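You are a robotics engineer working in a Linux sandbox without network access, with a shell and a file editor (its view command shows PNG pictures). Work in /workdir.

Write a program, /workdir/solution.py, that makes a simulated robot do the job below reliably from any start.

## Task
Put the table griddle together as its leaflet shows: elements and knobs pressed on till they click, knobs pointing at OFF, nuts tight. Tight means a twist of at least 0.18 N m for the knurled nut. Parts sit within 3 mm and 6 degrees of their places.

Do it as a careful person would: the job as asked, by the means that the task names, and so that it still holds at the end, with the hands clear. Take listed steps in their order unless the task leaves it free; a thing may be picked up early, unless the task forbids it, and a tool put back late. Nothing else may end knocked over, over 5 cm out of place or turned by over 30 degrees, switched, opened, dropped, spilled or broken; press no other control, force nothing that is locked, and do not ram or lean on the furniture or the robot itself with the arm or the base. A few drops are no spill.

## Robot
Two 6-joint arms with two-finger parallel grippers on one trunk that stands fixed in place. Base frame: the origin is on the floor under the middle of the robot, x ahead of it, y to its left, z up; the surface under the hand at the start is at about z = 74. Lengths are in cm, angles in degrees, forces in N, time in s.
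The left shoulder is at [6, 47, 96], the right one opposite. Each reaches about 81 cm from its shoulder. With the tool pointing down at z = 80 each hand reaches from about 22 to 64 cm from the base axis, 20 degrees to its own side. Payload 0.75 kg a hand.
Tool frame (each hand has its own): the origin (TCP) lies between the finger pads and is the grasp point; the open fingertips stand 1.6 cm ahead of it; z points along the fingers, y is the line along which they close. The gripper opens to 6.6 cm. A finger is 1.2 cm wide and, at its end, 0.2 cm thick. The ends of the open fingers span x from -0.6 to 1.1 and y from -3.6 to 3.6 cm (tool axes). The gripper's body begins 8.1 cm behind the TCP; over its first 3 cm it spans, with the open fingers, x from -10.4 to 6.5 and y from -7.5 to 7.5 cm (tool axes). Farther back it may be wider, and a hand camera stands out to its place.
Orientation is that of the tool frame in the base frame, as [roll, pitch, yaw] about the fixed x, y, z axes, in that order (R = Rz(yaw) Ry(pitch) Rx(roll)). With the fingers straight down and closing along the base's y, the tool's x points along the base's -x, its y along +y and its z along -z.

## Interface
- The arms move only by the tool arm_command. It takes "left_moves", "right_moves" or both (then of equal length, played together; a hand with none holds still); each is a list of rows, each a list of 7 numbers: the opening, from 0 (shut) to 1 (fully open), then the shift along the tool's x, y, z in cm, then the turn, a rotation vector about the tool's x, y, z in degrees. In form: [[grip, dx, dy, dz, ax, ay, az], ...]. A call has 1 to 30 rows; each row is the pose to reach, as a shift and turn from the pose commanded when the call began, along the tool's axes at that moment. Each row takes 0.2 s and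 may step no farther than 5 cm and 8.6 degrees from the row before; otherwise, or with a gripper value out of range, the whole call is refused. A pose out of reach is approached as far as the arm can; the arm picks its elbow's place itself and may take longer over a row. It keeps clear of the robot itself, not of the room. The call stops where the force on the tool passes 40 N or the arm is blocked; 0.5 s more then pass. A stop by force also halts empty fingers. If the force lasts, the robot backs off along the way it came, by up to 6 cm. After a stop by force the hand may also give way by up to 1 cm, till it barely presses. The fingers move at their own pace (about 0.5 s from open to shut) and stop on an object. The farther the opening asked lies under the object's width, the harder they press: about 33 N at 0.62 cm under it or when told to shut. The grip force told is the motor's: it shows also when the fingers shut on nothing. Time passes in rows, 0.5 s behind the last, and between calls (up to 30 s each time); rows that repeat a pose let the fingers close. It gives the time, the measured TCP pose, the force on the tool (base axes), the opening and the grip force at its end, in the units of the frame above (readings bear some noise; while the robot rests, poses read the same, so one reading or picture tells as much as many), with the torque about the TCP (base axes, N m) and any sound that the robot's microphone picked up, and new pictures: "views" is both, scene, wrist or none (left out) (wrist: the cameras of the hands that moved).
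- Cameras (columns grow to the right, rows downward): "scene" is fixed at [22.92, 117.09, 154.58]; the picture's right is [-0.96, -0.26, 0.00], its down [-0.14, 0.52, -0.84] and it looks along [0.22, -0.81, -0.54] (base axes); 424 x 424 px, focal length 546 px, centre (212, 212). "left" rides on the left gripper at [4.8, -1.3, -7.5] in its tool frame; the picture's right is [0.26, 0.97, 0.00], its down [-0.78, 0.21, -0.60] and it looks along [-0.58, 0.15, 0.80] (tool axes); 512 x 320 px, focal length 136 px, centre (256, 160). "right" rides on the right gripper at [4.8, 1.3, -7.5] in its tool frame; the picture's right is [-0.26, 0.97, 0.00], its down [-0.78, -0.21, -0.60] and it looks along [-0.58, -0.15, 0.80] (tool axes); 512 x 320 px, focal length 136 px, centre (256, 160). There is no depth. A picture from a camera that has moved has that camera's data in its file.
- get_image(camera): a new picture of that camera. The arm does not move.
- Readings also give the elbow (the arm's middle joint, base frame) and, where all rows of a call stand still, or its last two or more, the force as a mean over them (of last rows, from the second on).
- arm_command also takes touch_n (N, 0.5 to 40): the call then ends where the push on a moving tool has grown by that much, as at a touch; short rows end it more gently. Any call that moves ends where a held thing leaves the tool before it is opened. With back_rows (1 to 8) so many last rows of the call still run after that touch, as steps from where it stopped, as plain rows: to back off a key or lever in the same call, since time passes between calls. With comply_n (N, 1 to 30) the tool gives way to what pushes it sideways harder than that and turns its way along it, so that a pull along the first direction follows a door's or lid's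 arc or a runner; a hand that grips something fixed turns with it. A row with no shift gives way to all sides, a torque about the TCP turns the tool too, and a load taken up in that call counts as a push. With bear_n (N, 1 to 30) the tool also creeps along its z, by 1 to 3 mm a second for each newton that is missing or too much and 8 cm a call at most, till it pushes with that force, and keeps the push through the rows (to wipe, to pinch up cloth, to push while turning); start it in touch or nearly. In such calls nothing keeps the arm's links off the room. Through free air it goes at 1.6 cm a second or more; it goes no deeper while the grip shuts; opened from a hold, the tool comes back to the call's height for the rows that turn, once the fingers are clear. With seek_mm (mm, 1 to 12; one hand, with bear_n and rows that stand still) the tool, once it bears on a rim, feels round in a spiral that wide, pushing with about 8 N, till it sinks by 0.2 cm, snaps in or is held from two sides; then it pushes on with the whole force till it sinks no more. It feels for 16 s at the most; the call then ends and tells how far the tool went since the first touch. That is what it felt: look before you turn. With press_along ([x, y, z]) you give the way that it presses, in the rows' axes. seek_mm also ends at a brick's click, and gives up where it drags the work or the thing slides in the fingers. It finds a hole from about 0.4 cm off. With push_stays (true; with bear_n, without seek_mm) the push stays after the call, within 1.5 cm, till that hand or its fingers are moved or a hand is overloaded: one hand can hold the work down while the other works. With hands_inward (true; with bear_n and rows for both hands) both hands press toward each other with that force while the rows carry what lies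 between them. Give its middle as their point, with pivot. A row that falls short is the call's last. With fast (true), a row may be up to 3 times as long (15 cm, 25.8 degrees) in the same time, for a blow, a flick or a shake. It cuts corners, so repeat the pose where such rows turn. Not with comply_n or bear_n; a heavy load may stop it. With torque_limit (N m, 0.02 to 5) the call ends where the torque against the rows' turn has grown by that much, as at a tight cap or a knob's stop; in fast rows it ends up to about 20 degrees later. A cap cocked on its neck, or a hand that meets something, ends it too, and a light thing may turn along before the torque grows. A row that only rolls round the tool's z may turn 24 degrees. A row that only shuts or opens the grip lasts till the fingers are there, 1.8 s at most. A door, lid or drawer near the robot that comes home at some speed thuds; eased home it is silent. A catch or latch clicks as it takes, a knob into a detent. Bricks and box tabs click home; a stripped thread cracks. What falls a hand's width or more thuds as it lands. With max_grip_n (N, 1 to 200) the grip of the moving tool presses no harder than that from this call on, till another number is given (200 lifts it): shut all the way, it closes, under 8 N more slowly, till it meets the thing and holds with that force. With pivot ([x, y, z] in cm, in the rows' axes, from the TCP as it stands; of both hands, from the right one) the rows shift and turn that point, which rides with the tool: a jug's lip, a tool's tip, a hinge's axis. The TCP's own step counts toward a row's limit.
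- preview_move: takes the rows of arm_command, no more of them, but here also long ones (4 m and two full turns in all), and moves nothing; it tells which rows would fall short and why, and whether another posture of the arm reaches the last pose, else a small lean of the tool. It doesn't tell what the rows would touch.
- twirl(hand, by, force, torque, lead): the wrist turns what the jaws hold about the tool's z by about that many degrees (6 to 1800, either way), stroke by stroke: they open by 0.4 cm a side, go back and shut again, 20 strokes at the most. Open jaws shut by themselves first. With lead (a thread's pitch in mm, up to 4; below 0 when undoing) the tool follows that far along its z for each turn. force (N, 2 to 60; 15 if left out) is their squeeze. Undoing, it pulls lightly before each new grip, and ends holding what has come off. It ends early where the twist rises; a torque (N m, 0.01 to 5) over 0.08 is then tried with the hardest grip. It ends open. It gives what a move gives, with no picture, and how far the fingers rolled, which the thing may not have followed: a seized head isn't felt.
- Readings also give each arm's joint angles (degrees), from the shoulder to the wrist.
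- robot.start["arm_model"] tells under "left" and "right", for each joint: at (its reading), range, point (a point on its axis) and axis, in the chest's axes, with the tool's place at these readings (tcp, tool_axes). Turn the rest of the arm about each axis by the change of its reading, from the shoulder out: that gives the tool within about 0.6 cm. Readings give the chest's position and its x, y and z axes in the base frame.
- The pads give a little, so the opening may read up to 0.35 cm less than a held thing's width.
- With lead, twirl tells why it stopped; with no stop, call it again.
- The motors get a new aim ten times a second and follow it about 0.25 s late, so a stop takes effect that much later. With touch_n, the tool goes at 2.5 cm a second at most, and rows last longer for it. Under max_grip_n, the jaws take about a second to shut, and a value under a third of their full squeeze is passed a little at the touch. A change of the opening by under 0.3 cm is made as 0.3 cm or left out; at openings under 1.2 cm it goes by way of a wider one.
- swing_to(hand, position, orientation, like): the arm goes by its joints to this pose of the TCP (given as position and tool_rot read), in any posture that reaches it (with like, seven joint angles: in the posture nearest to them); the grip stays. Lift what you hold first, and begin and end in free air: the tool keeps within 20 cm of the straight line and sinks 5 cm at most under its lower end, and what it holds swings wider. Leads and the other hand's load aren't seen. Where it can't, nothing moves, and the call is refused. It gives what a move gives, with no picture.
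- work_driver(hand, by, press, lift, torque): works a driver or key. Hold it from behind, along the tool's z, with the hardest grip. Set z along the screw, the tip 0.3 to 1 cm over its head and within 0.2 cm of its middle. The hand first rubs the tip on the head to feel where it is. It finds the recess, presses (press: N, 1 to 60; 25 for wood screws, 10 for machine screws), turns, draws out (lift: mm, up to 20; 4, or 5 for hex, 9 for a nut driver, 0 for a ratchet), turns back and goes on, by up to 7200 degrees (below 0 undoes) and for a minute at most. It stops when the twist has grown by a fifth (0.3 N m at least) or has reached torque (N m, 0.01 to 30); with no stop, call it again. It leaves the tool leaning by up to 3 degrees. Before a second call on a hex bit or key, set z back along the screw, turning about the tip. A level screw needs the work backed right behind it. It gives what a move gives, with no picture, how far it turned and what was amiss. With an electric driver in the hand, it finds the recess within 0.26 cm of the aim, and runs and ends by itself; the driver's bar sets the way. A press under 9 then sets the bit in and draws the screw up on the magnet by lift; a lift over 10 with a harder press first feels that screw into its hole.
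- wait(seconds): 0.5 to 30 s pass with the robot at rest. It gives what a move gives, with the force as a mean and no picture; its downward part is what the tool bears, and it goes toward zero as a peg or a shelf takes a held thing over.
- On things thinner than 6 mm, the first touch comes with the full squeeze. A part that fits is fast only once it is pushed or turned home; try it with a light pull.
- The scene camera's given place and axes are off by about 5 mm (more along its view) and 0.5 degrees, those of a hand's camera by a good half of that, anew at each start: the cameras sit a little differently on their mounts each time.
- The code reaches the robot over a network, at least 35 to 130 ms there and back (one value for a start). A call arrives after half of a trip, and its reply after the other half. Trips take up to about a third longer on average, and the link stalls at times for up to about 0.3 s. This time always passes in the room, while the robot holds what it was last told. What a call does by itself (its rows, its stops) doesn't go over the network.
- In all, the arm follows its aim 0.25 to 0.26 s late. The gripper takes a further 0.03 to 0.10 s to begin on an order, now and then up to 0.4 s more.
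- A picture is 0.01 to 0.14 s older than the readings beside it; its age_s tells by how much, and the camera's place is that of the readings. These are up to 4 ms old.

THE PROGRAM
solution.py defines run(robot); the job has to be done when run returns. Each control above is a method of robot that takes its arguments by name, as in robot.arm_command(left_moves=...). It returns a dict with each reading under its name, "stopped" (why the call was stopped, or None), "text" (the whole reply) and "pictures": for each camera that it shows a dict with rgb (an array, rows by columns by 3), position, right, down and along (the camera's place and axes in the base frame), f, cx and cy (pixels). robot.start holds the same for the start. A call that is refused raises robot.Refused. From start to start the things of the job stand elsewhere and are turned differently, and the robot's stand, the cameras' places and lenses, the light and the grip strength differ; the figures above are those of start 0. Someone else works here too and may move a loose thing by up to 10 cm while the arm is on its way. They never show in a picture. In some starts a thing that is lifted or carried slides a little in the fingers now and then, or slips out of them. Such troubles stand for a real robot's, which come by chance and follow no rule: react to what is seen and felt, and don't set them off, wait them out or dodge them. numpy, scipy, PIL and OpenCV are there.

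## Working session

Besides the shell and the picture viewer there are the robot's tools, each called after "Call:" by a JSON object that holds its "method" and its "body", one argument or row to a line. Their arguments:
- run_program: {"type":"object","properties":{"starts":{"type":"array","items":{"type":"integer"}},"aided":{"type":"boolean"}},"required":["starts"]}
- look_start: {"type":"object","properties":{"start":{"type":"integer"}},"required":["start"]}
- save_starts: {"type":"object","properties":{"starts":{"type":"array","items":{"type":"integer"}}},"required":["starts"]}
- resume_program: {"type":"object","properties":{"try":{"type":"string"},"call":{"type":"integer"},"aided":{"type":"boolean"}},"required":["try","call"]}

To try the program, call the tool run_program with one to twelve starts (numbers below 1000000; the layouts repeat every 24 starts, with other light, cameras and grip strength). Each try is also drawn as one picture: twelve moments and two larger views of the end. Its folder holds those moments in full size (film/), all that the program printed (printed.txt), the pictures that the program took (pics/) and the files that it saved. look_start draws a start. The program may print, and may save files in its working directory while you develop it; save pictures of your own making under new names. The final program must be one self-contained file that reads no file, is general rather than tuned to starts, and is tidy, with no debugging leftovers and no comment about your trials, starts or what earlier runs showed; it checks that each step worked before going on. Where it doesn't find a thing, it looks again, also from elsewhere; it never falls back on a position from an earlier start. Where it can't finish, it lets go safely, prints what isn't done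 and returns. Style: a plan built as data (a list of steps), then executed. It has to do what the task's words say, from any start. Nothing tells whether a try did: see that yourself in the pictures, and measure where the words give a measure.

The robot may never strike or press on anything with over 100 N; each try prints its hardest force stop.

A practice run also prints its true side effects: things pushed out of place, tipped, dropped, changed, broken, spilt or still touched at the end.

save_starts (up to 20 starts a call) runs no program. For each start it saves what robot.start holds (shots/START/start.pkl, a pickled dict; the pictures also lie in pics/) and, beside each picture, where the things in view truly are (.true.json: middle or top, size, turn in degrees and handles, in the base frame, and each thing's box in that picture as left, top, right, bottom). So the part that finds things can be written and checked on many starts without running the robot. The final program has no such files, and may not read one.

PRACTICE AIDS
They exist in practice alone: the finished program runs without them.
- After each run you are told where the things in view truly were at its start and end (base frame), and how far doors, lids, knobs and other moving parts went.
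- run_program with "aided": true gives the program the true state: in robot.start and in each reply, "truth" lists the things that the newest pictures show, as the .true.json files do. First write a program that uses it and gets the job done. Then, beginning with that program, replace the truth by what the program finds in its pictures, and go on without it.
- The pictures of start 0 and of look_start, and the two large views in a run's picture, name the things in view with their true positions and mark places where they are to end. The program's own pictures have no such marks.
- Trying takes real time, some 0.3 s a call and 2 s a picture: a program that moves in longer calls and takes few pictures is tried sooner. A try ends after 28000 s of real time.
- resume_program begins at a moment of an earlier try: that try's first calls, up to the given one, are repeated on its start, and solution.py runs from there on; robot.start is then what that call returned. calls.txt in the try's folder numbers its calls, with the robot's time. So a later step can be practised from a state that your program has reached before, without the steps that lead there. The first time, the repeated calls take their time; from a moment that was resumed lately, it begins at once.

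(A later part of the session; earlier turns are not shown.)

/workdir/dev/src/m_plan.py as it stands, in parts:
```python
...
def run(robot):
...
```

Call:
{"method": "run_program", "body": {
  "starts": [149,150,151,152,153,154,155,156,157,158,159,160]
}}

```text
start 149: the program ran to its end; ended at 2210 s after 1151 calls; force stops 0; side effects: none; picture: runs/051_start149/film.png
truly, at the start (base frame, cm): griddle base middle [49.6, -10.2, 77.5], turned -90.0 degrees; long splash guard middle [40.6, -46.3, 77.7], turned -1.0 degrees; grease cup middle [34.9, -27.1, 75.4], turned -83.0 degrees; ceramic rest middle [62.2, -37.5, 74.6], turned -158.0 degrees; ribbed plate middle [33.8, 17.0, 75.3], turned -91.0 degrees; lock pin middle [41.6, -37.1, 75.5], turned -62.0 degrees; side handle middle [33.0, 26.7, 74.7], turned -89.0 degrees; short splash guard middle [32.9, -49.4, 77.7], turned -1.0 degrees; ceramic rest middle [71.0, -45.1, 74.6], turned 46.0 degrees; flat plate middle [49.7, 19.1, 75.3], turned -82.0 degrees; lock pin middle [33.4, -8.3, 75.5], turned 39.0 degrees; side handle middle [68.5, 18.8, 74.7], turned 0.0 degrees; short splash guard middle [48.3, -49.6, 77.7], turned -1.0 degrees; heating element middle [32.2, -37.5, 74.7], turned 10.0 degrees; knurled nut middle [43.4, 29.5, 74.6], turned -87.0 degrees; heating element middle [50.0, -34.5, 74.7], turned -91.0 degrees
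truly, at the end (base frame, cm): griddle base middle [48.7, -10.0, 77.5], turned -92.0 degrees; long splash guard middle [57.9, -10.1, 81.5], turned 88.0 degrees; grease cup middle [41.5, -19.7, 80.4], turned -92.0 degrees; ribbed plate middle [50.8, -3.7, 80.5], turned -92.0 degrees; lock pin middle [56.3, -3.9, 79.7], turned -30.0 degrees; side handle middle [51.2, 6.0, 79.1], turned -91.0 degrees; short splash guard middle [51.0, 3.5, 81.5], turned 178.0 degrees; flat plate middle [50.5, -16.3, 80.5], turned -92.0 degrees; lock pin middle [56.0, -16.4, 79.7], turned -152.0 degrees; side handle middle [50.2, -26.1, 79.1], turned 88.0 degrees; short splash guard middle [50.3, -23.2, 81.5], turned -2.0 degrees; knurled nut middle [51.2, 6.0, 80.4], turned -180.0 degrees; knurled nut middle [50.3, -26.0, 80.4], turned -31.0 degrees; control knob middle [41.4, -0.2, 81.2], turned -91.0 degrees; control knob middle [41.1, -11.8, 81.2], turned -93.0 degrees; control knob middle [41.2, -6.0, 81.2], turned -91.0 degrees
Trying again: the lock pin is not seen where it should be
Trying again: the arm stopped (stopped in row 5 (left hand): the held thing left the tool; the commanded pose is now the measured one)
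Trying again: the arm stopped (stopped in row 7 (left hand): the held thing left the tool; the commanded pose is now the measured one)
Trying again: the arm stopped (stopped in row 7 (right hand): the held thing left the tool; the commanded pose is now the measured one)
Trying again: one end of the short guard rests on the rim

start 150: the program ran to its end; ended at 1912 s after 1011 calls; force stops 0; side effects: none; picture: runs/051_start150/film.png
truly, at the start (base frame, cm): griddle base middle [51.9, -1.6, 77.5], turned -94.0 degrees; long splash guard middle [50.9, -35.7, 77.7], turned -4.0 degrees; grease cup middle [30.6, -37.3, 75.4], turned 72.0 degrees; ceramic rest middle [57.4, -24.1, 74.6], turned 161.0 degrees; ribbed plate middle [32.7, 26.4, 75.3], turned -96.0 degrees; lock pin middle [36.0, -7.6, 75.5], turned 25.0 degrees; side handle middle [30.7, 40.0, 74.7], turned -49.0 degrees; short splash guard middle [43.0, -38.3, 77.7], turned -4.0 degrees; ceramic rest middle [58.1, -28.7, 74.6], turned 2.0 degrees; flat plate middle [50.4, 27.9, 75.3], turned -88.0 degrees; lock pin middle [36.7, -3.7, 75.5], turned -14.0 degrees; side handle middle [49.7, 39.3, 74.7], turned -102.0 degrees; short splash guard middle [58.4, -39.5, 77.7], turned -4.0 degrees; heating element middle [30.6, -20.7, 74.7], turned -137.0 degrees; knurled nut middle [72.3, 28.3, 74.6], turned -12.0 degrees; heating element middle [45.8, -26.5, 74.7], turned -90.0 degrees
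truly, at the end (base frame, cm): griddle base middle [50.9, -1.8, 77.5], turned -84.0 degrees; long splash guard middle [60.1, -0.8, 81.5], turned -84.0 degrees; grease cup middle [44.9, -12.4, 79.8], turned 96.0 degrees; ribbed plate middle [52.2, 4.7, 80.5], turned -84.0 degrees; lock pin middle [59.1, -7.3, 79.7], turned 33.0 degrees; short splash guard middle [51.4, 11.6, 81.5], turned 6.0 degrees; flat plate middle [53.6, -7.9, 80.5], turned -84.0 degrees; lock pin middle [57.7, 5.2, 79.7], turned -39.0 degrees; side handle middle [54.7, -17.4, 79.1], turned -84.0 degrees; short splash guard middle [54.4, -14.7, 81.5], turned 6.0 degrees; knurled nut middle [54.8, -17.5, 80.4], turned -22.0 degrees; control knob middle [43.0, 1.1, 81.2], turned -84.0 degrees; control knob middle [42.4, 6.8, 81.2], turned -83.0 degrees; control knob middle [43.7, -4.7, 81.2], turned -82.0 degrees; bun top middle [31.6, -48.6, 75.6], turned 90.0 degrees; bun base middle [31.6, -57.0, 75.2], turned 90.0 degrees
Trying again: the fingers missed the knob
Trying again: the fingers missed the ribbed plate

start 151: the program ran to its end; ended at 2080 s after 1124 calls; force stops 0; side effects: none; picture: runs/051_start151/film.png
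truly, at the start (base frame, cm): griddle base middle [54.6, 4.8, 77.5], turned -90.0 degrees; long splash guard middle [52.2, -31.3, 77.7], turned 1.0 degrees; grease cup middle [37.6, -10.7, 75.4], turned -47.0 degrees; ceramic rest middle [68.4, -23.9, 74.6], turned -74.0 degrees; ribbed plate middle [35.3, 30.7, 75.3], turned -89.0 degrees; lock pin middle [68.3, -13.6, 75.5], turned -13.0 degrees; side handle middle [36.4, 41.7, 74.7], turned -77.0 degrees; short splash guard middle [44.5, -34.6, 77.7], turned 1.0 degrees; ceramic rest middle [61.4, -20.4, 74.6], turned -15.0 degrees; flat plate middle [52.6, 31.3, 75.3], turned -83.0 degrees; lock pin middle [40.7, -4.0, 75.5], turned 151.0 degrees; side handle middle [51.1, 44.6, 74.7], turned -142.0 degrees; short splash guard middle [59.9, -34.4, 77.7], turned 1.0 degrees; heating element middle [39.0, -22.7, 74.7], turned -85.0 degrees; knurled nut middle [62.7, 45.4, 74.6], turned 126.0 degrees; heating element middle [50.5, -21.4, 74.7], turned -90.0 degrees
truly, at the end (base frame, cm): griddle base middle [54.5, 3.3, 77.5], turned -77.0 degrees; long splash guard middle [63.6, 5.3, 81.5], turned -77.0 degrees; grease cup middle [49.8, -8.0, 79.8], turned 103.0 degrees; ribbed plate middle [55.1, 9.8, 80.5], turned -77.0 degrees; lock pin middle [63.3, -1.3, 79.7], turned 66.0 degrees; side handle middle [52.9, 19.3, 79.1], turned -76.0 degrees; short splash guard middle [53.5, 16.7, 81.5], turned -167.0 degrees; flat plate middle [57.9, -2.4, 80.5], turned -77.0 degrees; lock pin middle [60.4, 11.0, 79.7], turned -104.0 degrees; short splash guard middle [59.5, -9.4, 81.5], turned 13.0 degrees; control knob middle [47.7, -0.5, 81.2], turned -76.0 degrees; bun top middle [36.6, -43.6, 75.6], turned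 90.0 degrees; bun base middle [36.6, -52.0, 75.2], turned 90.0 degrees; bun top middle [44.9, -43.6, 75.6], turned 140.0 degrees; bun base middle [44.9, -52.0, 75.2], turned 160.0 degrees; bun tray middle [49.0, -47.8, 74.4], turned -90.0 degrees
Trying again: the heating element is held so that its seat is out of reach
Trying again: the arm stopped (stopped in row 7 (left hand): the held thing left the tool; the commanded pose is now the measured one)
Trying again: one end of the short guard rests on the rim
Trying again: the arm stopped (stopped in row 5 (right hand): the held thing left the tool; the commanded pose is now the measured one)

start 152: the program ran to its end; ended at 1845 s after 995 calls; force stops 0; side effects: none; picture: runs/051_start152/film.png
truly, at the start (base frame, cm): griddle base middle [56.9, -6.4, 77.5], turned -98.0 degrees; long splash guard middle [52.6, -41.2, 77.7], turned 1.0 degrees; grease cup middle [35.5, -21.7, 75.4], turned -104.0 degrees; ceramic rest middle [75.1, -39.2, 74.6], turned -40.0 degrees; ribbed plate middle [39.2, 21.9, 75.3], turned -99.0 degrees; lock pin middle [36.0, -6.6, 75.5], turned -161.0 degrees; side handle middle [35.6, 34.7, 74.7], turned -103.0 degrees; short splash guard middle [45.0, -44.6, 77.7], turned 1.0 degrees; ceramic rest middle [67.8, -32.9, 74.6], turned 19.0 degrees; flat plate middle [55.2, 21.1, 75.3], turned -98.0 degrees; lock pin middle [41.4, -20.4, 75.5], turned -35.0 degrees; side handle middle [52.7, 34.7, 74.7], turned -80.0 degrees; short splash guard middle [60.4, -44.2, 77.7], turned 1.0 degrees; heating element middle [38.0, -31.7, 74.7], turned 85.0 degrees; knurled nut middle [66.1, 23.2, 74.6], turned 63.0 degrees; heating element middle [51.7,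 -32.3, 74.7], turned -79.0 degrees
truly, at the end (base frame, cm): griddle base middle [56.1, -5.7, 77.5], turned -91.0 degrees; long splash guard middle [65.4, -5.9, 81.5], turned 89.0 degrees; ribbed plate middle [58.2, 0.6, 80.5], turned -91.0 degrees; lock pin middle [63.5, -12.2, 79.7], turned -121.0 degrees; side handle middle [58.3, 10.2, 79.1], turned -90.0 degrees; short splash guard middle [58.3, 7.6, 81.5], turned 179.0 degrees; flat plate middle [58.0, -12.0, 80.5], turned -91.0 degrees; lock pin middle [63.7, 0.4, 79.7], turned -45.0 degrees; side handle middle [57.9, -21.7, 79.1], turned 90.0 degrees; short splash guard middle [57.9, -19.1, 81.5], turned -1.0 degrees; knurled nut middle [58.4, 10.3, 80.4], turned -23.0 degrees; knurled nut middle [58.0, -21.7, 80.4], turned -126.0 degrees; control knob middle [48.7, 3.9, 81.2], turned -90.0 degrees; bun top middle [36.6, -53.6, 75.6], turned 90.0 degrees; bun base middle [36.6, -62.0, 75.2], turned 90.0 degrees; bun top middle [44.9, -53.6, 75.6], turned 140.0 degrees
Trying again: one end of the short guard rests on the rim

start 153: the program ran to its end; ended at 1790 s after 968 calls; force stops 1, the hardest at 40 N; side effects: none; picture: runs/051_start153/film.png
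truly, at the start (base frame, cm): griddle base middle [53.2, -0.4, 77.5], turned -90.0 degrees; long splash guard middle [43.9, -35.4, 77.7], turned 0.0 degrees; grease cup middle [35.4, -15.8, 75.4], turned -27.0 degrees; ceramic rest middle [26.8, -37.4, 74.6], turned 79.0 degrees; ribbed plate middle [33.0, 25.5, 75.3], turned -90.0 degrees; lock pin middle [39.6, 7.5, 75.5], turned 43.0 degrees; side handle middle [30.9, 37.5, 74.7], turned -61.0 degrees; short splash guard middle [36.2, -38.6, 77.7], turned 0.0 degrees; ceramic rest middle [68.5, -28.0, 74.6], turned 28.0 degrees; flat plate middle [50.4, 25.1, 75.3], turned -88.0 degrees; lock pin middle [34.8, 2.4, 75.5], turned 168.0 degrees; side handle middle [47.0, 38.5, 74.7], turned -18.0 degrees; short splash guard middle [51.6, -38.6, 77.7], turned 0.0 degrees; heating element middle [32.7, -26.4, 74.7], turned -90.0 degrees; knurled nut middle [60.0, 37.3, 74.6], turned 147.0 degrees; heating element middle [45.1, -27.2, 74.7], turned 90.0 degrees
truly, at the end (base frame, cm): griddle base middle [52.6, -0.5, 77.5], turned -80.0 degrees; long splash guard middle [61.4, 1.0, 81.5], turned -80.0 degrees; ribbed plate middle [53.5, 6.1, 80.5], turned -80.0 degrees; lock pin middle [58.9, 6.9, 79.7], turned -9.0 degrees; side handle middle [51.9, 15.6, 79.1], turned -79.0 degrees; short splash guard middle [52.3, 13.0, 81.5], turned -170.0 degrees; flat plate middle [55.6, -6.5, 80.5], turned -80.0 degrees; lock pin middle [61.0, -5.5, 79.7], turned 55.0 degrees; side handle middle [57.3, -15.9, 79.1], turned 100.0 degrees; short splash guard middle [56.8, -13.1, 81.5], turned 10.0 degrees; knurled nut middle [51.9, 15.7, 80.4], turned 64.0 degrees; control knob middle [45.5, -3.8, 81.2], turned -81.0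 degrees; control knob middle [43.5, 7.6, 81.2], turned -80.0 degrees; bun top middle [31.5, -48.6, 75.6], turned 90.0 degrees; bun base middle [31.5, -57.0, 75.2], turned 90.0 degrees; bun top middle [39.8, -48.6, 75.6], turned 140.0 degrees
Trying again: the arm stopped (stopped in row 4 (right hand): the force on the tool passed its limit at 40 N (the readings are from after the stop); the commanded pose is now the measured one)

start 154: the program ran to its end; ended at 2126 s after 1143 calls; force stops 2, the hardest at 40 N; side effects: none; picture: runs/051_start154/film.png
truly, at the start (base frame, cm): griddle base middle [51.4, 7.8, 77.5], turned -93.0 degrees; long splash guard middle [41.1, -25.5, 77.7], turned 0.0 degrees; grease cup middle [28.0, -3.9, 75.4], turned 94.0 degrees; ceramic rest middle [58.4, -17.4, 74.6], turned 48.0 degrees; ribbed plate middle [33.7, 36.5, 75.3], turned -101.0 degrees; lock pin middle [35.6, 3.4, 75.5], turned -162.0 degrees; side handle middle [34.1, 47.4, 74.7], turned -89.0 degrees; short splash guard middle [33.4, -28.7, 77.7], turned 0.0 degrees; ceramic rest middle [69.4, -18.8, 74.6], turned 64.0 degrees; flat plate middle [49.8, 37.0, 75.3], turned -89.0 degrees; lock pin middle [36.7, -3.6, 75.5], turned -75.0 degrees; side handle middle [51.8, 49.2, 74.7], turned -71.0 degrees; short splash guard middle [48.8, -28.7, 77.7], turned 0.0 degrees; heating element middle [31.8, -16.5, 74.7], turned 76.0 degrees; knurled nut middle [67.5, 37.7, 74.6], turned 125.0 degrees; heating element middle [45.0, -17.1, 74.7], turned -93.0 degrees
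truly, at the end (base frame, cm): griddle base middle [52.4, 2.8, 77.5], turned -81.0 degrees; long splash guard middle [61.5, 4.2, 81.5], turned 99.0 degrees; grease cup middle [46.9, -8.1, 79.8], turned -81.0 degrees; ribbed plate middle [53.3, 9.3, 80.5], turned -81.0 degrees; lock pin middle [58.8, 10.1, 79.7], turned 0.0 degrees; side handle middle [52.0, 18.9, 79.1], turned -81.0 degrees; short splash guard middle [52.3, 16.2, 81.5], turned -171.0 degrees; flat plate middle [55.3, -3.2, 80.5], turned -81.0 degrees; lock pin middle [60.8, -2.3, 79.7], turned 67.0 degrees; short splash guard middle [56.4, -10.1, 81.5], turned 9.0 degrees; knurled nut middle [51.9, 18.9, 80.4], turned -124.0 degrees; control knob middle [45.3, -0.5, 81.2], turned -80.0 degrees; control knob middle [43.4, 11.0, 81.2], turned -81.0 degrees; bun base middle [31.6, -47.0, 75.2], turned 90.0 degrees; bun top middle [31.6, -38.6, 75.6], turned 90.0 degrees; bun base middle [39.9, -47.0, 75.2], turned 160.0 degrees
Trying again: one end of the short guard rests on the rim
Trying again: one end of the short guard rests on the rim
Trying again: the arm stopped (stopped in row 4 (right hand): the force on the tool passed its limit at 40 N (the readings are from after the stop); the commanded pose is now the measured one)
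Trying again: the arm stopped (stopped in row 3 (right hand): the force on the tool passed its limit at 40 N (the readings are from after the stop); the commanded pose is now the measured one)

start 155: the program ran to its end; ended at 2081 s after 1092 calls; force stops 0; side effects: none; picture: runs/051_start155/film.png
truly, at the start (base frame, cm): griddle base middle [58.3, 5.9, 77.5], turned -89.0 degrees; long splash guard middle [50.5, -30.8, 77.7], turned 0.0 degrees; grease cup middle [31.9, -16.7, 75.4], turned 168.0 degrees; ceramic rest middle [32.4, -32.6, 74.6], turned -104.0 degrees; ribbed plate middle [36.4, 30.3, 75.3], turned -93.0 degrees; lock pin middle [39.2, 0.4, 75.5], turned 67.0 degrees; side handle middle [37.3, 43.7, 74.7], turned -109.0 degrees; short splash guard middle [42.8, -34.0, 77.7], turned 0.0 degrees; ceramic rest middle [44.1, -1.8, 74.6], turned -73.0 degrees; flat plate middle [55.4, 32.1, 75.3], turned -90.0 degrees; lock pin middle [40.5, 18.1, 75.5], turned -42.0 degrees; side handle middle [54.0, 45.3, 74.7], turned -86.0 degrees; short splash guard middle [58.2, -34.0, 77.7], turned 0.0 degrees; heating element middle [42.7, -19.9, 74.7], turned 63.0 degrees; knurled nut middle [74.2, 42.6, 74.6], turned -118.0 degrees; heating element middle [60.7, -20.1, 74.7], turned -53.0 degrees
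truly, at the end (base frame, cm): griddle base middle [59.4, -0.2, 77.5], turned -77.0 degrees; long splash guard middle [68.1, 1.7, 81.5], turned 103.0 degrees; grease cup middle [54.6, -11.4, 79.8], turned 103.0 degrees; ribbed plate middle [59.9, 6.4, 80.5], turned -77.0 degrees; lock pin middle [65.3, 7.5, 79.7], turned 87.0 degrees; side handle middle [57.8, 15.9, 79.1], turned -77.0 degrees; short splash guard middle [58.4, 13.1, 81.5], turned -167.0 degrees; flat plate middle [62.7, -5.9, 80.5], turned -77.0 degrees; lock pin middle [68.1, -4.8, 79.7], turned -40.0 degrees; side handle middle [64.9, -15.4, 79.1], turned 103.0 degrees; short splash guard middle [64.2, -12.8, 81.5], turned 12.0 degrees; knurled nut middle [64.9, -15.3, 80.4], turned 147.0 degrees; control knob middle [52.5, -3.9, 81.2], turned -77.0 degrees; control knob middle [49.9, 7.4, 81.2], turned -77.0 degrees; control knob middle [51.2, 1.8, 81.2], turned -78.0 degrees; bun base middle [36.6, -52.0, 75.2], turned 90.0 degrees

start 156: the program ran to its end; ended at 1933 s after 1061 calls; force stops 0; side effects: none; picture: runs/051_start156/film.png
truly, at the start (base frame, cm): griddle base middle [51.5, -0.3, 77.5], turned -92.0 degrees; long splash guard middle [47.1, -35.7, 77.7], turned -5.0 degrees; grease cup middle [28.8, -15.0, 75.4], turned 20.0 degrees; ceramic rest middle [70.3, -30.0, 74.6], turned -112.0 degrees; ribbed plate middle [33.8, 27.3, 75.3], turned -96.0 degrees; lock pin middle [37.3, -15.4, 75.5], turned -166.0 degrees; side handle middle [32.6, 38.3, 74.7], turned -90.0 degrees; short splash guard middle [39.1, -38.2, 77.7], turned -5.0 degrees; ceramic rest middle [37.0, -3.3, 74.6], turned 73.0 degrees; flat plate middle [49.6, 27.7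, 75.3], turned -87.0 degrees; lock pin middle [31.4, 8.6, 75.5], turned 84.0 degrees; side handle middle [49.6, 38.7, 74.7], turned -78.0 degrees; short splash guard middle [54.5, -39.5, 77.7], turned -5.0 degrees; heating element middle [30.0, -24.4, 74.7], turned -87.0 degrees; knurled nut middle [69.2, 31.9, 74.6], turned 131.0 degrees; heating element middle [52.8, -25.7, 74.7], turned -96.0 degrees
truly, at the end (base frame, cm): griddle base middle [50.9, -0.4, 77.5], turned -85.0 degrees; long splash guard middle [59.8, 0.3, 81.5], turned 95.0 degrees; ribbed plate middle [52.3, 6.0, 80.5], turned -85.0 degrees; lock pin middle [58.9, -6.0, 79.7], turned -172.0 degrees; side handle middle [51.6, 15.7, 79.1], turned -85.0 degrees; short splash guard middle [51.8, 13.0, 81.5], turned -175.0 degrees; flat plate middle [53.4, -6.5, 80.5], turned -85.0 degrees; lock pin middle [57.8, 6.4, 79.7], turned 140.0 degrees; side handle middle [54.3, -16.2, 79.1], turned -85.0 degrees; short splash guard middle [54.0, -13.5, 81.5], turned 5.0 degrees; knurled nut middle [51.6, 15.7, 80.4], turned -179.0 degrees; control knob middle [42.6, 8.4, 81.2], turned -86.0 degrees; bun top middle [31.5, -48.6, 75.6], turned 90.0 degrees; bun base middle [31.5, -57.0, 75.2], turned 90.0 degrees; bun top middle [39.8, -48.6, 75.6], turned 140.0 degrees; bun base middle [39.8, -57.0, 75.2], turned 160.0 degrees
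Trying again: the heating element is not seen where it should be
Trying again: the arm stopped (stopped in row 7 (left hand): the held thing left the tool; the commanded pose is now the measured one)
Trying again: one end of the short guard rests on the rim

start 157: the program ran to its end; ended at 2003 s after 1038 calls; force stops 0; side effects: none; picture: runs/051_start157/film.png
truly, at the start (base frame, cm): griddle base middle [54.0, 0.5, 77.5], turned -91.0 degrees; long splash guard middle [53.1, -36.1, 77.7], turned -9.0 degrees; grease cup middle [36.7, -11.5, 75.4], turned 98.0 degrees; ceramic rest middle [54.2, -27.1, 74.6], turned -93.0 degrees; ribbed plate middle [34.4, 26.5, 75.3], turned -83.0 degrees; lock pin middle [56.4, -20.3, 75.5], turned -81.0 degrees; side handle middle [36.9, 37.9, 74.7], turned -89.0 degrees; short splash guard middle [45.0, -38.1, 77.7], turned -9.0 degrees; ceramic rest middle [61.7, -26.0, 74.6], turned -133.0 degrees; flat plate middle [50.2, 26.5, 75.3], turned -87.0 degrees; lock pin middle [27.1, -18.7, 75.5], turned 94.0 degrees; side handle middle [68.9, 37.6, 74.7], turned -30.0 degrees; short splash guard middle [60.2, -40.4, 77.7], turned -9.0 degrees; heating element middle [30.8, -29.0, 74.7], turned -92.0 degrees; knurled nut middle [65.2, 27.7, 74.6], turned 75.0 degrees; heating element middle [46.7, -26.2, 74.7], turned -91.0 degrees
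truly, at the end (base frame, cm): griddle base middle [53.3, 0.4, 77.5], turned -84.0 degrees; long splash guard middle [62.5, 1.2, 81.5], turned 96.0 degrees; grease cup middle [47.2, -10.2, 79.8], turned 96.0 degrees; ribbed plate middle [54.6, 6.8, 80.5], turned -84.0 degrees; lock pin middle [61.4, -5.1, 79.7], turned -63.0 degrees; short splash guard middle [54.0, 13.7, 81.5], turned -174.0 degrees; flat plate middle [55.9, -5.7, 80.5], turned -84.0 degrees; lock pin middle [60.1, 7.3, 79.7], turned 87.0 degrees; side handle middle [57.0, -15.4, 79.1], turned 96.0 degrees; short splash guard middle [56.6, -12.7, 81.5], turned 6.0 degrees; control knob middle [46.0, -2.5, 81.2], turned -84.0 degrees; bun top middle [31.5, -48.6, 75.6], turned 90.0 degrees; bun base middle [31.5, -57.0, 75.2], turned 90.0 degrees; bun top middle [39.8, -48.6, 75.6], turned 140.0 degrees; bun base middle [39.8, -57.0, 75.2], turned 160.0 degrees; bun tray middle [44.0, -52.8, 74.4], turned -90.0 degrees
Trying again: the knob is not seen where it should be
Trying again: the arm stopped (stopped in row 7 (left hand): the held thing left the tool; the commanded pose is now the measured one)
Trying again: one end of the short guard rests on the rim

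start 158: the program ran to its end; ended at 2146 s after 1107 calls; force stops 0; side effects: none; picture: runs/051_start158/film.png
truly, at the start (base frame, cm): griddle base middle [55.2, 4.7, 77.5], turned 96.0 degrees; long splash guard middle [51.2, -32.4, 77.7], turned -3.0 degrees; grease cup middle [35.3, -9.9, 75.4], turned -163.0 degrees; ceramic rest middle [63.0, -25.3, 74.6], turned -30.0 degrees; ribbed plate middle [37.9, 31.9, 75.3], turned 8.0 degrees; lock pin middle [32.8, 10.4, 75.5], turned -60.0 degrees; side handle middle [36.6, 42.9, 74.7], turned -88.0 degrees; short splash guard middle [43.4, -35.3, 77.7], turned -3.0 degrees; ceramic rest middle [69.9, -18.7, 74.6], turned -5.0 degrees; flat plate middle [56.2, 32.4, 75.3], turned -100.0 degrees; lock pin middle [40.8, -2.5, 75.5], turned -123.0 degrees; side handle middle [50.1, 44.3, 74.7], turned -108.0 degrees; short splash guard middle [58.8, -36.0, 77.7], turned -3.0 degrees; heating element middle [36.3, -20.6, 74.7], turned 68.0 degrees; knurled nut middle [72.4, 41.5, 74.6], turned 165.0 degrees; heating element middle [49.3, -22.9, 74.7], turned -82.0 degrees
truly, at the end (base frame, cm): griddle base middle [54.7, 4.4, 77.5], turned 98.0 degrees; long splash guard middle [45.8, 3.2, 81.5], turned 98.0 degrees; grease cup middle [60.2, 15.2, 79.8], turned -82.0 degrees; ribbed plate middle [53.5, -2.1, 80.5], turned 98.0 degrees; side handle middle [50.4, 19.9, 79.1], turned -81.0 degrees; short splash guard middle [50.8, 17.1, 81.5], turned -172.0 degrees; flat plate middle [51.7, 10.3, 80.5], turned 98.0 degrees; side handle middle [55.0, -11.8, 79.1], turned -82.0 degrees; short splash guard middle [54.4, -9.0, 81.5], turned 8.0 degrees; knurled nut middle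 [54.9, -11.8, 80.4], turned 18.0 degrees; control knob middle [61.9, 7.5, 81.2], turned 99.0 degrees; control knob middle [63.5, -4.0, 81.2], turned 96.0 degrees; control knob middle [62.7, 1.8, 81.2], turned 98.0 degrees; bun top middle [36.6, -43.6, 75.6], turned 90.0 degrees; bun base middle [36.6, -52.0, 75.2], turned 90.0 degrees; bun top middle [44.9, -43.6, 75.6], turned 140.0 degrees
Trying again: the ceramic rest did not go in
Trying again: one end of the short guard rests on the rim
Trying again: one end of the short guard rests on the rim

start 159: the program ran to its end; ended at 1902 s after 993 calls; force stops 0; side effects: none; picture: runs/051_start159/film.png
truly, at the start (base frame, cm): griddle base middle [56.2, -4.3, 77.5], turned -93.0 degrees; long splash guard middle [54.4, -41.1, 77.7], turned 1.0 degrees; grease cup middle [37.4, -23.1, 75.4], turned 26.0 degrees; ceramic rest middle [62.9, -28.9, 74.6], turned 0.0 degrees; ribbed plate middle [37.9, 22.3, 75.3], turned -91.0 degrees; lock pin middle [40.6, -13.2, 75.5], turned -161.0 degrees; side handle middle [38.4, 35.8, 74.7], turned -90.0 degrees; short splash guard middle [46.7, -44.4, 77.7], turned 1.0 degrees; ceramic rest middle [74.6, -32.8, 74.6], turned 34.0 degrees; flat plate middle [52.3, 22.4, 75.3], turned 1.0 degrees; lock pin middle [64.1, -25.2, 75.5], turned -39.0 degrees; side handle middle [57.8, 33.6, 74.7], turned -100.0 degrees; short splash guard middle [62.1, -44.3, 77.7], turned 1.0 degrees; heating element middle [38.2, -32.9, 74.7], turned -83.0 degrees; knurled nut middle [69.5, 32.3, 74.6], turned 121.0 degrees; heating element middle [52.0, -31.7, 74.7], turned 94.0 degrees
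truly, at the end (base frame, cm): griddle base middle [55.4, -4.4, 77.5], turned -83.0 degrees; long splash guard middle [64.6, -3.4, 81.5], turned 97.0 degrees; grease cup middle [49.5, -15.1, 79.8], turned 97.0 degrees; ribbed plate middle [56.6, 2.1, 80.5], turned -83.0 degrees; lock pin middle [62.1, 2.7, 79.7], turned 178.0 degrees; short splash guard middle [55.8, 9.1, 81.5], turned -173.0 degrees; flat plate middle [58.1, -10.5, 80.5], turned -83.0 degrees; lock pin middle [63.6, -9.8, 79.7], turned -2.0 degrees; side handle middle [59.4, -20.1, 79.1], turned 97.0 degrees; short splash guard middle [59.0, -17.4, 81.5], turned 7.0 degrees; control knob middle [47.5, -1.6, 81.2], turned -83.0 degrees; control knob middle [48.2, -7.4, 81.2], turned -82.0 degrees; bun top middle [36.5, -53.6, 75.6], turned 90.0 degrees; bun top middle [44.8, -53.6, 75.6], turned 140.0 degrees; bun base middle [36.5, -62.0, 75.2], turned 90.0 degrees; bun tray middle [49.0, -57.8, 74.4], turned -90.0 degrees
Trying again: the grease cup is not seen where it should be
Trying again: the grease cup can't be moved out of the base's way

start 160: the program ran to its end; ended at 1889 s after 971 calls; force stops 0; side effects: none; picture: runs/051_start160/film.png
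truly, at the start (base frame, cm): griddle base middle [54.6, -5.2, 77.5], turned -90.0 degrees; long splash guard middle [46.8, -41.0, 77.7], turned 2.0 degrees; grease cup middle [41.0, -18.2, 75.4], turned -87.0 degrees; ceramic rest middle [68.9, -21.6, 74.6], turned 98.0 degrees; ribbed plate middle [39.5, 22.0, 75.3], turned 104.0 degrees; lock pin middle [35.3, 9.5, 75.5], turned -38.0 degrees; side handle middle [37.0, 34.3, 74.7], turned -86.0 degrees; short splash guard middle [39.2, -44.5, 77.7], turned 2.0 degrees; ceramic rest middle [69.1, -31.2, 74.6], turned -166.0 degrees; flat plate middle [54.8, 22.0, 75.3], turned -89.0 degrees; lock pin middle [37.3, -4.1, 75.5], turned -119.0 degrees; side handle middle [48.6, 33.4, 74.7], turned -92.0 degrees; short splash guard middle [54.6, -43.9, 77.7], turned 2.0 degrees; heating element middle [37.4, -29.7, 74.7], turned -83.0 degrees; knurled nut middle [62.0, 33.4, 74.6], turned 119.0 degrees; heating element middle [50.1, -30.1, 74.7], turned -164.0 degrees
truly, at the end (base frame, cm): griddle base middle [54.1, -5.0, 77.5], turned -88.0 degrees; long splash guard middle [63.4, -4.7, 81.5], turned 92.0 degrees; grease cup middle [47.4, -15.2, 79.8], turned -88.0 degrees; ribbed plate middle [55.8, 1.4, 80.5], turned -88.0 degrees; lock pin middle [61.3, 1.5, 79.7], turned -88.0 degrees; side handle middle [55.5, 11.1, 79.1], turned -86.0 degrees; short splash guard middle [55.5, 8.4, 81.5], turned -177.0 degrees; flat plate middle [56.4, -11.3, 80.5], turned -88.0 degrees; lock pin middle [61.9, -11.1, 79.7], turned -63.0 degrees; side handle middle [56.8, -20.9, 79.1], turned 92.0 degrees; short splash guard middle [56.7, -18.2, 81.5], turned 2.0 degrees; knurled nut middle [55.5, 11.1, 80.4], turned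 12.0 degrees; knurled nut middle [56.9, -20.9, 80.4], turned 108.0 degrees; control knob middle [46.4, -1.6, 81.2], turned -87.0 degrees; control knob middle [46.2, 4.2, 81.2], turned -86.0 degrees; control knob middle [46.7, -7.4, 81.2], turned -88.0 degrees
Trying again: the knurled nut is not seen where it should be
```

```bash
cd /workdir/dev; cat ends.py; python ends.py 051; ls /workdir/runs/051_start149 ; ls /workdir/runs/051_start149/pics | grep png | tail -50 | tr '\n' ' '; tail -215 /workdir/runs/051_start149/calls.txt | grep -c . ; grep -n "cup" src/g_kinds.py src/c_parts.py
```

```text
import sys,glob,cv2,numpy as np
ims=[]
for d in sorted(sum([glob.glob('/workdir/runs/%s_start*'%a) for a in sys.argv[1:]],[])):
    f=sorted(glob.glob(d+'/film/*'))
    im=cv2.imread(f[11]);h,w=im.shape[:2];s=330/w
    im=cv2.resize(im,None,fx=s,fy=s,interpolation=cv2.INTER_AREA);cv2.putText(im,d.split('start')[1],(4,18),0,.6,(0,255,255),2);ims.append(im)
while len(ims)%4: ims.append(0*ims[0])
cv2.imwrite('/workdir/v/a.png',np.vstack([np.hstack(ims[i:i+4]) for i in range(0,len(ims),4)]));print(f[-4:],h,w)
['/workdir/runs/051_start160/film/08_1087s.png', '/workdir/runs/051_start160/film/09_1348s.png', '/workdir/runs/051_start160/film/10_1581s.png', '/workdir/runs/051_start160/film/11_1889s.png'] 400 640
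calls.txt
film
film.png
pics
printed.txt
solution.py
673_right.png 679_right.png 681_right.png 683_right.png 691_right.png 708_right.png 711_left.png 713_left.png 718_left.png 720_left.png 722_left.png 730_left.png 772_left.png 783_left.png 786_left.png 788_left.png 794_left.png 797_left.png 805_left.png 808_right.png 810_right.png 814_right.png 816_right.png 818_right.png 826_right.png 868_right.png 878_right.png 881_right.png 883_right.png 887_right.png 890_right.png 910_right.png 913_left.png 916_right.png 919_left.png 921_left.png 926_left.png 928_left.png 957_left.png 959_left.png 962_right.png 964_right.png 969_right.png 971_right.png 982_right.png 984_right.png 986_right.png 988_right.png 992_right.png 995_right.png 215
src/g_kinds.py:118:    "grease cup": Kind(cup_shape(), 180, 0.56, ((-9, -0.2), ANY, ANY),
src/g_kinds.py:143:INVENTORY = {"rack": 1, "flat plate": 2, "heating element": 2, "side handle": 2, "grease cup": 1,
src/c_parts.py:118:def cup_shape():
```

View /workdir/v/a.png

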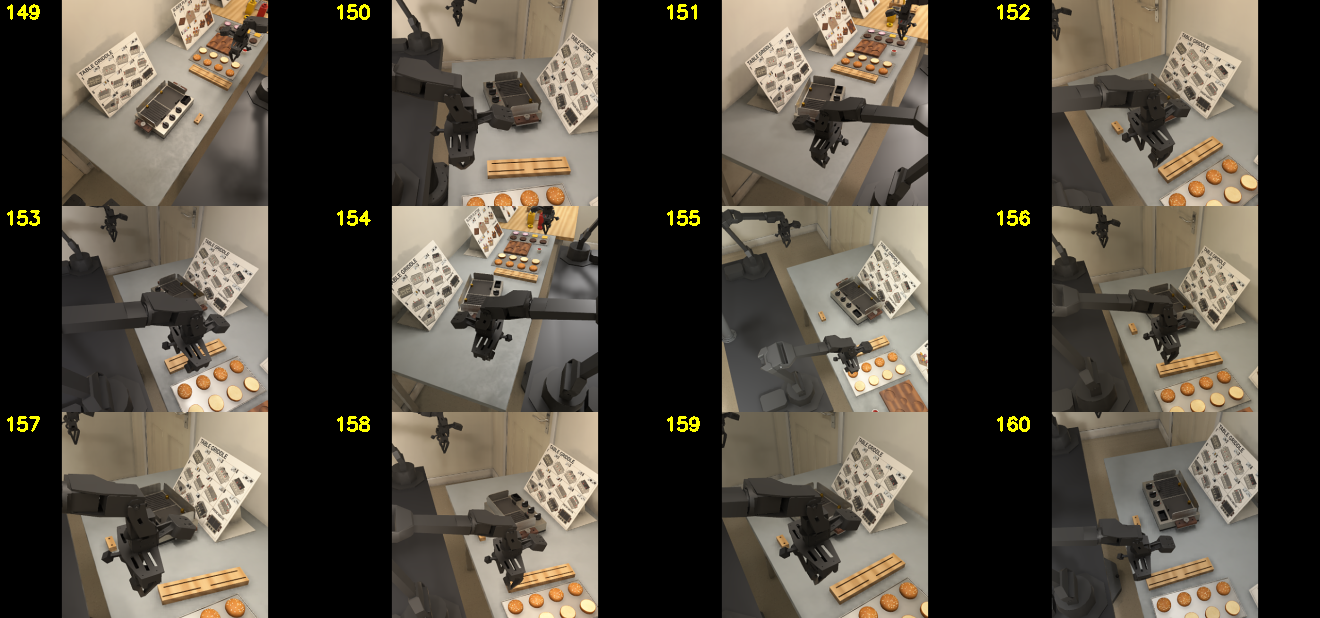

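```bash
cd /workdir/dev; sed -n 118,135p src/c_parts.py; sed -n 116,124p src/g_kinds.py; ls /workdir/runs/051_start149/pics | grep png | sort -n | tail -42 | tr '\n' ' '; sed -n 980,1012p /workdir/runs/051_start149/calls.txt | cut -c1-100 | tr '\n' ';'; cat /workdir/runs/051_start149/pics/995_right.json; ls /workdir/runs/051_start149/pics | grep -v png | tail -3
cat > raw.py <<'E'
import sys,glob,os,cv2,numpy as np
x0,y0,x1,y1=eval(os.environ.get('C','166,50,346,210'));S=float(os.environ.get('S',2));N=int(os.environ.get('N',4));ims=[]
for a in sys.argv[1:]:
    if '_' in a: run=a;P={int(os.path.basename(f).split('_')[0]):f for f in glob.glob(f'/workdir/runs/{a}/pics/*.png')};continue
    n=min(P,key=lambda m:abs(m-int(a))) if int(a)>0 else sorted(P)[int(a)]
    im=cv2.imread(P[n])[y0:y1,x0:x1];im=(255*(im/255)**float(os.environ.get('G',.7))).astype(np.uint8)
    im=cv2.resize(im,None,fx=S,fy=S,interpolation=cv2.INTER_CUBIC);cv2.putText(im,run[-3:]+' '+os.path.basename(P[n])[:-4],(4,18),0,.55,(0,255,255),1);ims.append(im)
while len(ims)%N: ims.append(0*ims[0])
cv2.imwrite('/workdir/v/a.png',np.vstack([np.hstack(ims[i:i+N]) for i in range(0,len(ims),N)]))
E
```

```text
def cup_shape():
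    shape = slab_shape(2.6, 1.7, 2.8, DARK, step=0.2)
    shape.rect(-2.34, 2.34, -1.44, 1.44, 2.8)
    return shape


def knob_shape():
    """The pointer lies along y."""
    shape = Shape(DARK, 0.2)
    shape.cylinder(0, 0, 1.7, 0, 0.9, foot=1)
    shape.box(-0.45, 0.45, -1.565, 1.565, 0.9, 2.33)
    shape.rect(-0.157, 0.157, 0.27, 1.47, 2.4, BRIGHT, 2)
    return shape


RACK_FLOOR = 0.6
RACK_SLOTS = (("long guard", 0.0, 1.6), ("short guard", -7.7, -1.6), ("short guard", 7.7, -1.6))

                        [(0, y, 0.75, 90, 3.4, abs(y)) for y in (0, -2.5, 2.5)], 48, 2.5, 0.06, rim=1.45,
                        pats=[(0, 0, 1.4, 0, 4.0, 0), (0, 0, 1.4, 90, 2.0, 3)], toppled=[(on_side(0.7, 3.4), [])]),
    "grease cup": Kind(cup_shape(), 180, 0.56, ((-9, -0.2), ANY, ANY),
                       [(0, 0, 1.75, 0, 3.4, 0.7), (0, 0, 1.75, 90, 5.2, 0)], 42, DECK - WELL, hover=2.0, probe=0.63,
                       toppled=[(on_side(1.4, 3.4, 90), [(0.9, 0, 1.2, 0, 5.2, 0)]),
                                (on_side(1.4, 5.2), [(0.9, 0, 2.1, 0, 3.4, 0)])]),
    "pin block": Kind(slab_shape(1.38, 3.2, 2.1, EITHER, (-2, 2), DARK), 180, 0.6,
                      ((-0.4, 0.5), (0.1, 9), (0.15, 9)),
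                      [(0, y, 0.9, 90, 2.76, abs(y) / 2) for y in (0, -1.5, 1.5)],
1017_right.png 1019_right.png 1021_right.png 1026_right.png 1029_right.png 1031_right.png 1034_right.png 1039_right.png 1043_right.png 1047_right.png 1049_right.png 1052_right.png 1057_right.png 1059_right.png 1061_right.png 1065_right.png 1067_right.png 1069_right.png 1077_right.png 1079_right.png 1081_right.png 1085_right.png 1087_right.png 1089_right.png 1097_right.png 1101_left.png 1103_left.png 1107_left.png 1110_left.png 1112_left.png 1120_left.png 1123_left.png 1124_right.png 1153_left.png 1157_left.png 1158_right.png 1191_left.png 1196_right.png 1198_right.png 1203_right.png 1206_right.png 1216_right.png 980 1913.6 s arm_command;981 1916.7 s arm_command;982 1919.3 s arm_command;983 1919.3 s get_image;984 1923.0 s arm_command;985 1923.0 s get_image;986 1925.1 s arm_command;987 1928.3 s arm_command;988 1928.3 s get_image;989 1929.5 s arm_command;990 1930.7 s arm_command;991 1932.9 s arm_command;992 1934.0 s arm_command;993 1934.1 s get_image;994 1937.2 s arm_command;995 1937.2 s get_image;996 1939.6 s arm_command;997 1939.6 s get_image;998 1942.7 s arm_command;999 1943.9 s arm_command;1000 1945.8 s arm_command;1001 1945.9 s get_image;1002 1951.8 s arm_command;1003 1951.9 s get_image;1004 1954.8 s arm_command;1005 1954.8 s get_image;1006 1958.5 s arm_command;1007 1959.8 s arm_command;1008 1961.2 s arm_command;1009 1962.2 s arm_command;1010 1963.3 s arm_command;1011 1965.1 s arm_command;1012 1966.4 s arm_command;{"position": [42.31, -13.07, 95.34], "right": [-0.9823, 0.1822, -0.0435], "down": [0.1266, 0.8172, 0.5623], "along": [0.1379, 0.5469, -0.8258], "f": 135.8, "cx": 256.0, "cy": 160.0, "age_s": 0.052}988_right.json
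992_right.json
995_right.json
```

```bash
cd /workdir/dev; ls /workdir/runs/051_start149/pics | grep png | sort -n | tail -52 | head -12 | tr '\n' ' '; S=2 python raw.py 051_start149 1017 1019 1021 1026 1029 1031 1034 1039 1043 1047 1049 1052
```

```text
964_right.png 969_right.png 971_right.png 982_right.png 984_right.png 986_right.png 988_right.png 992_right.png 995_right.png 1015_right.png 1017_right.png 1019_right.png 
```

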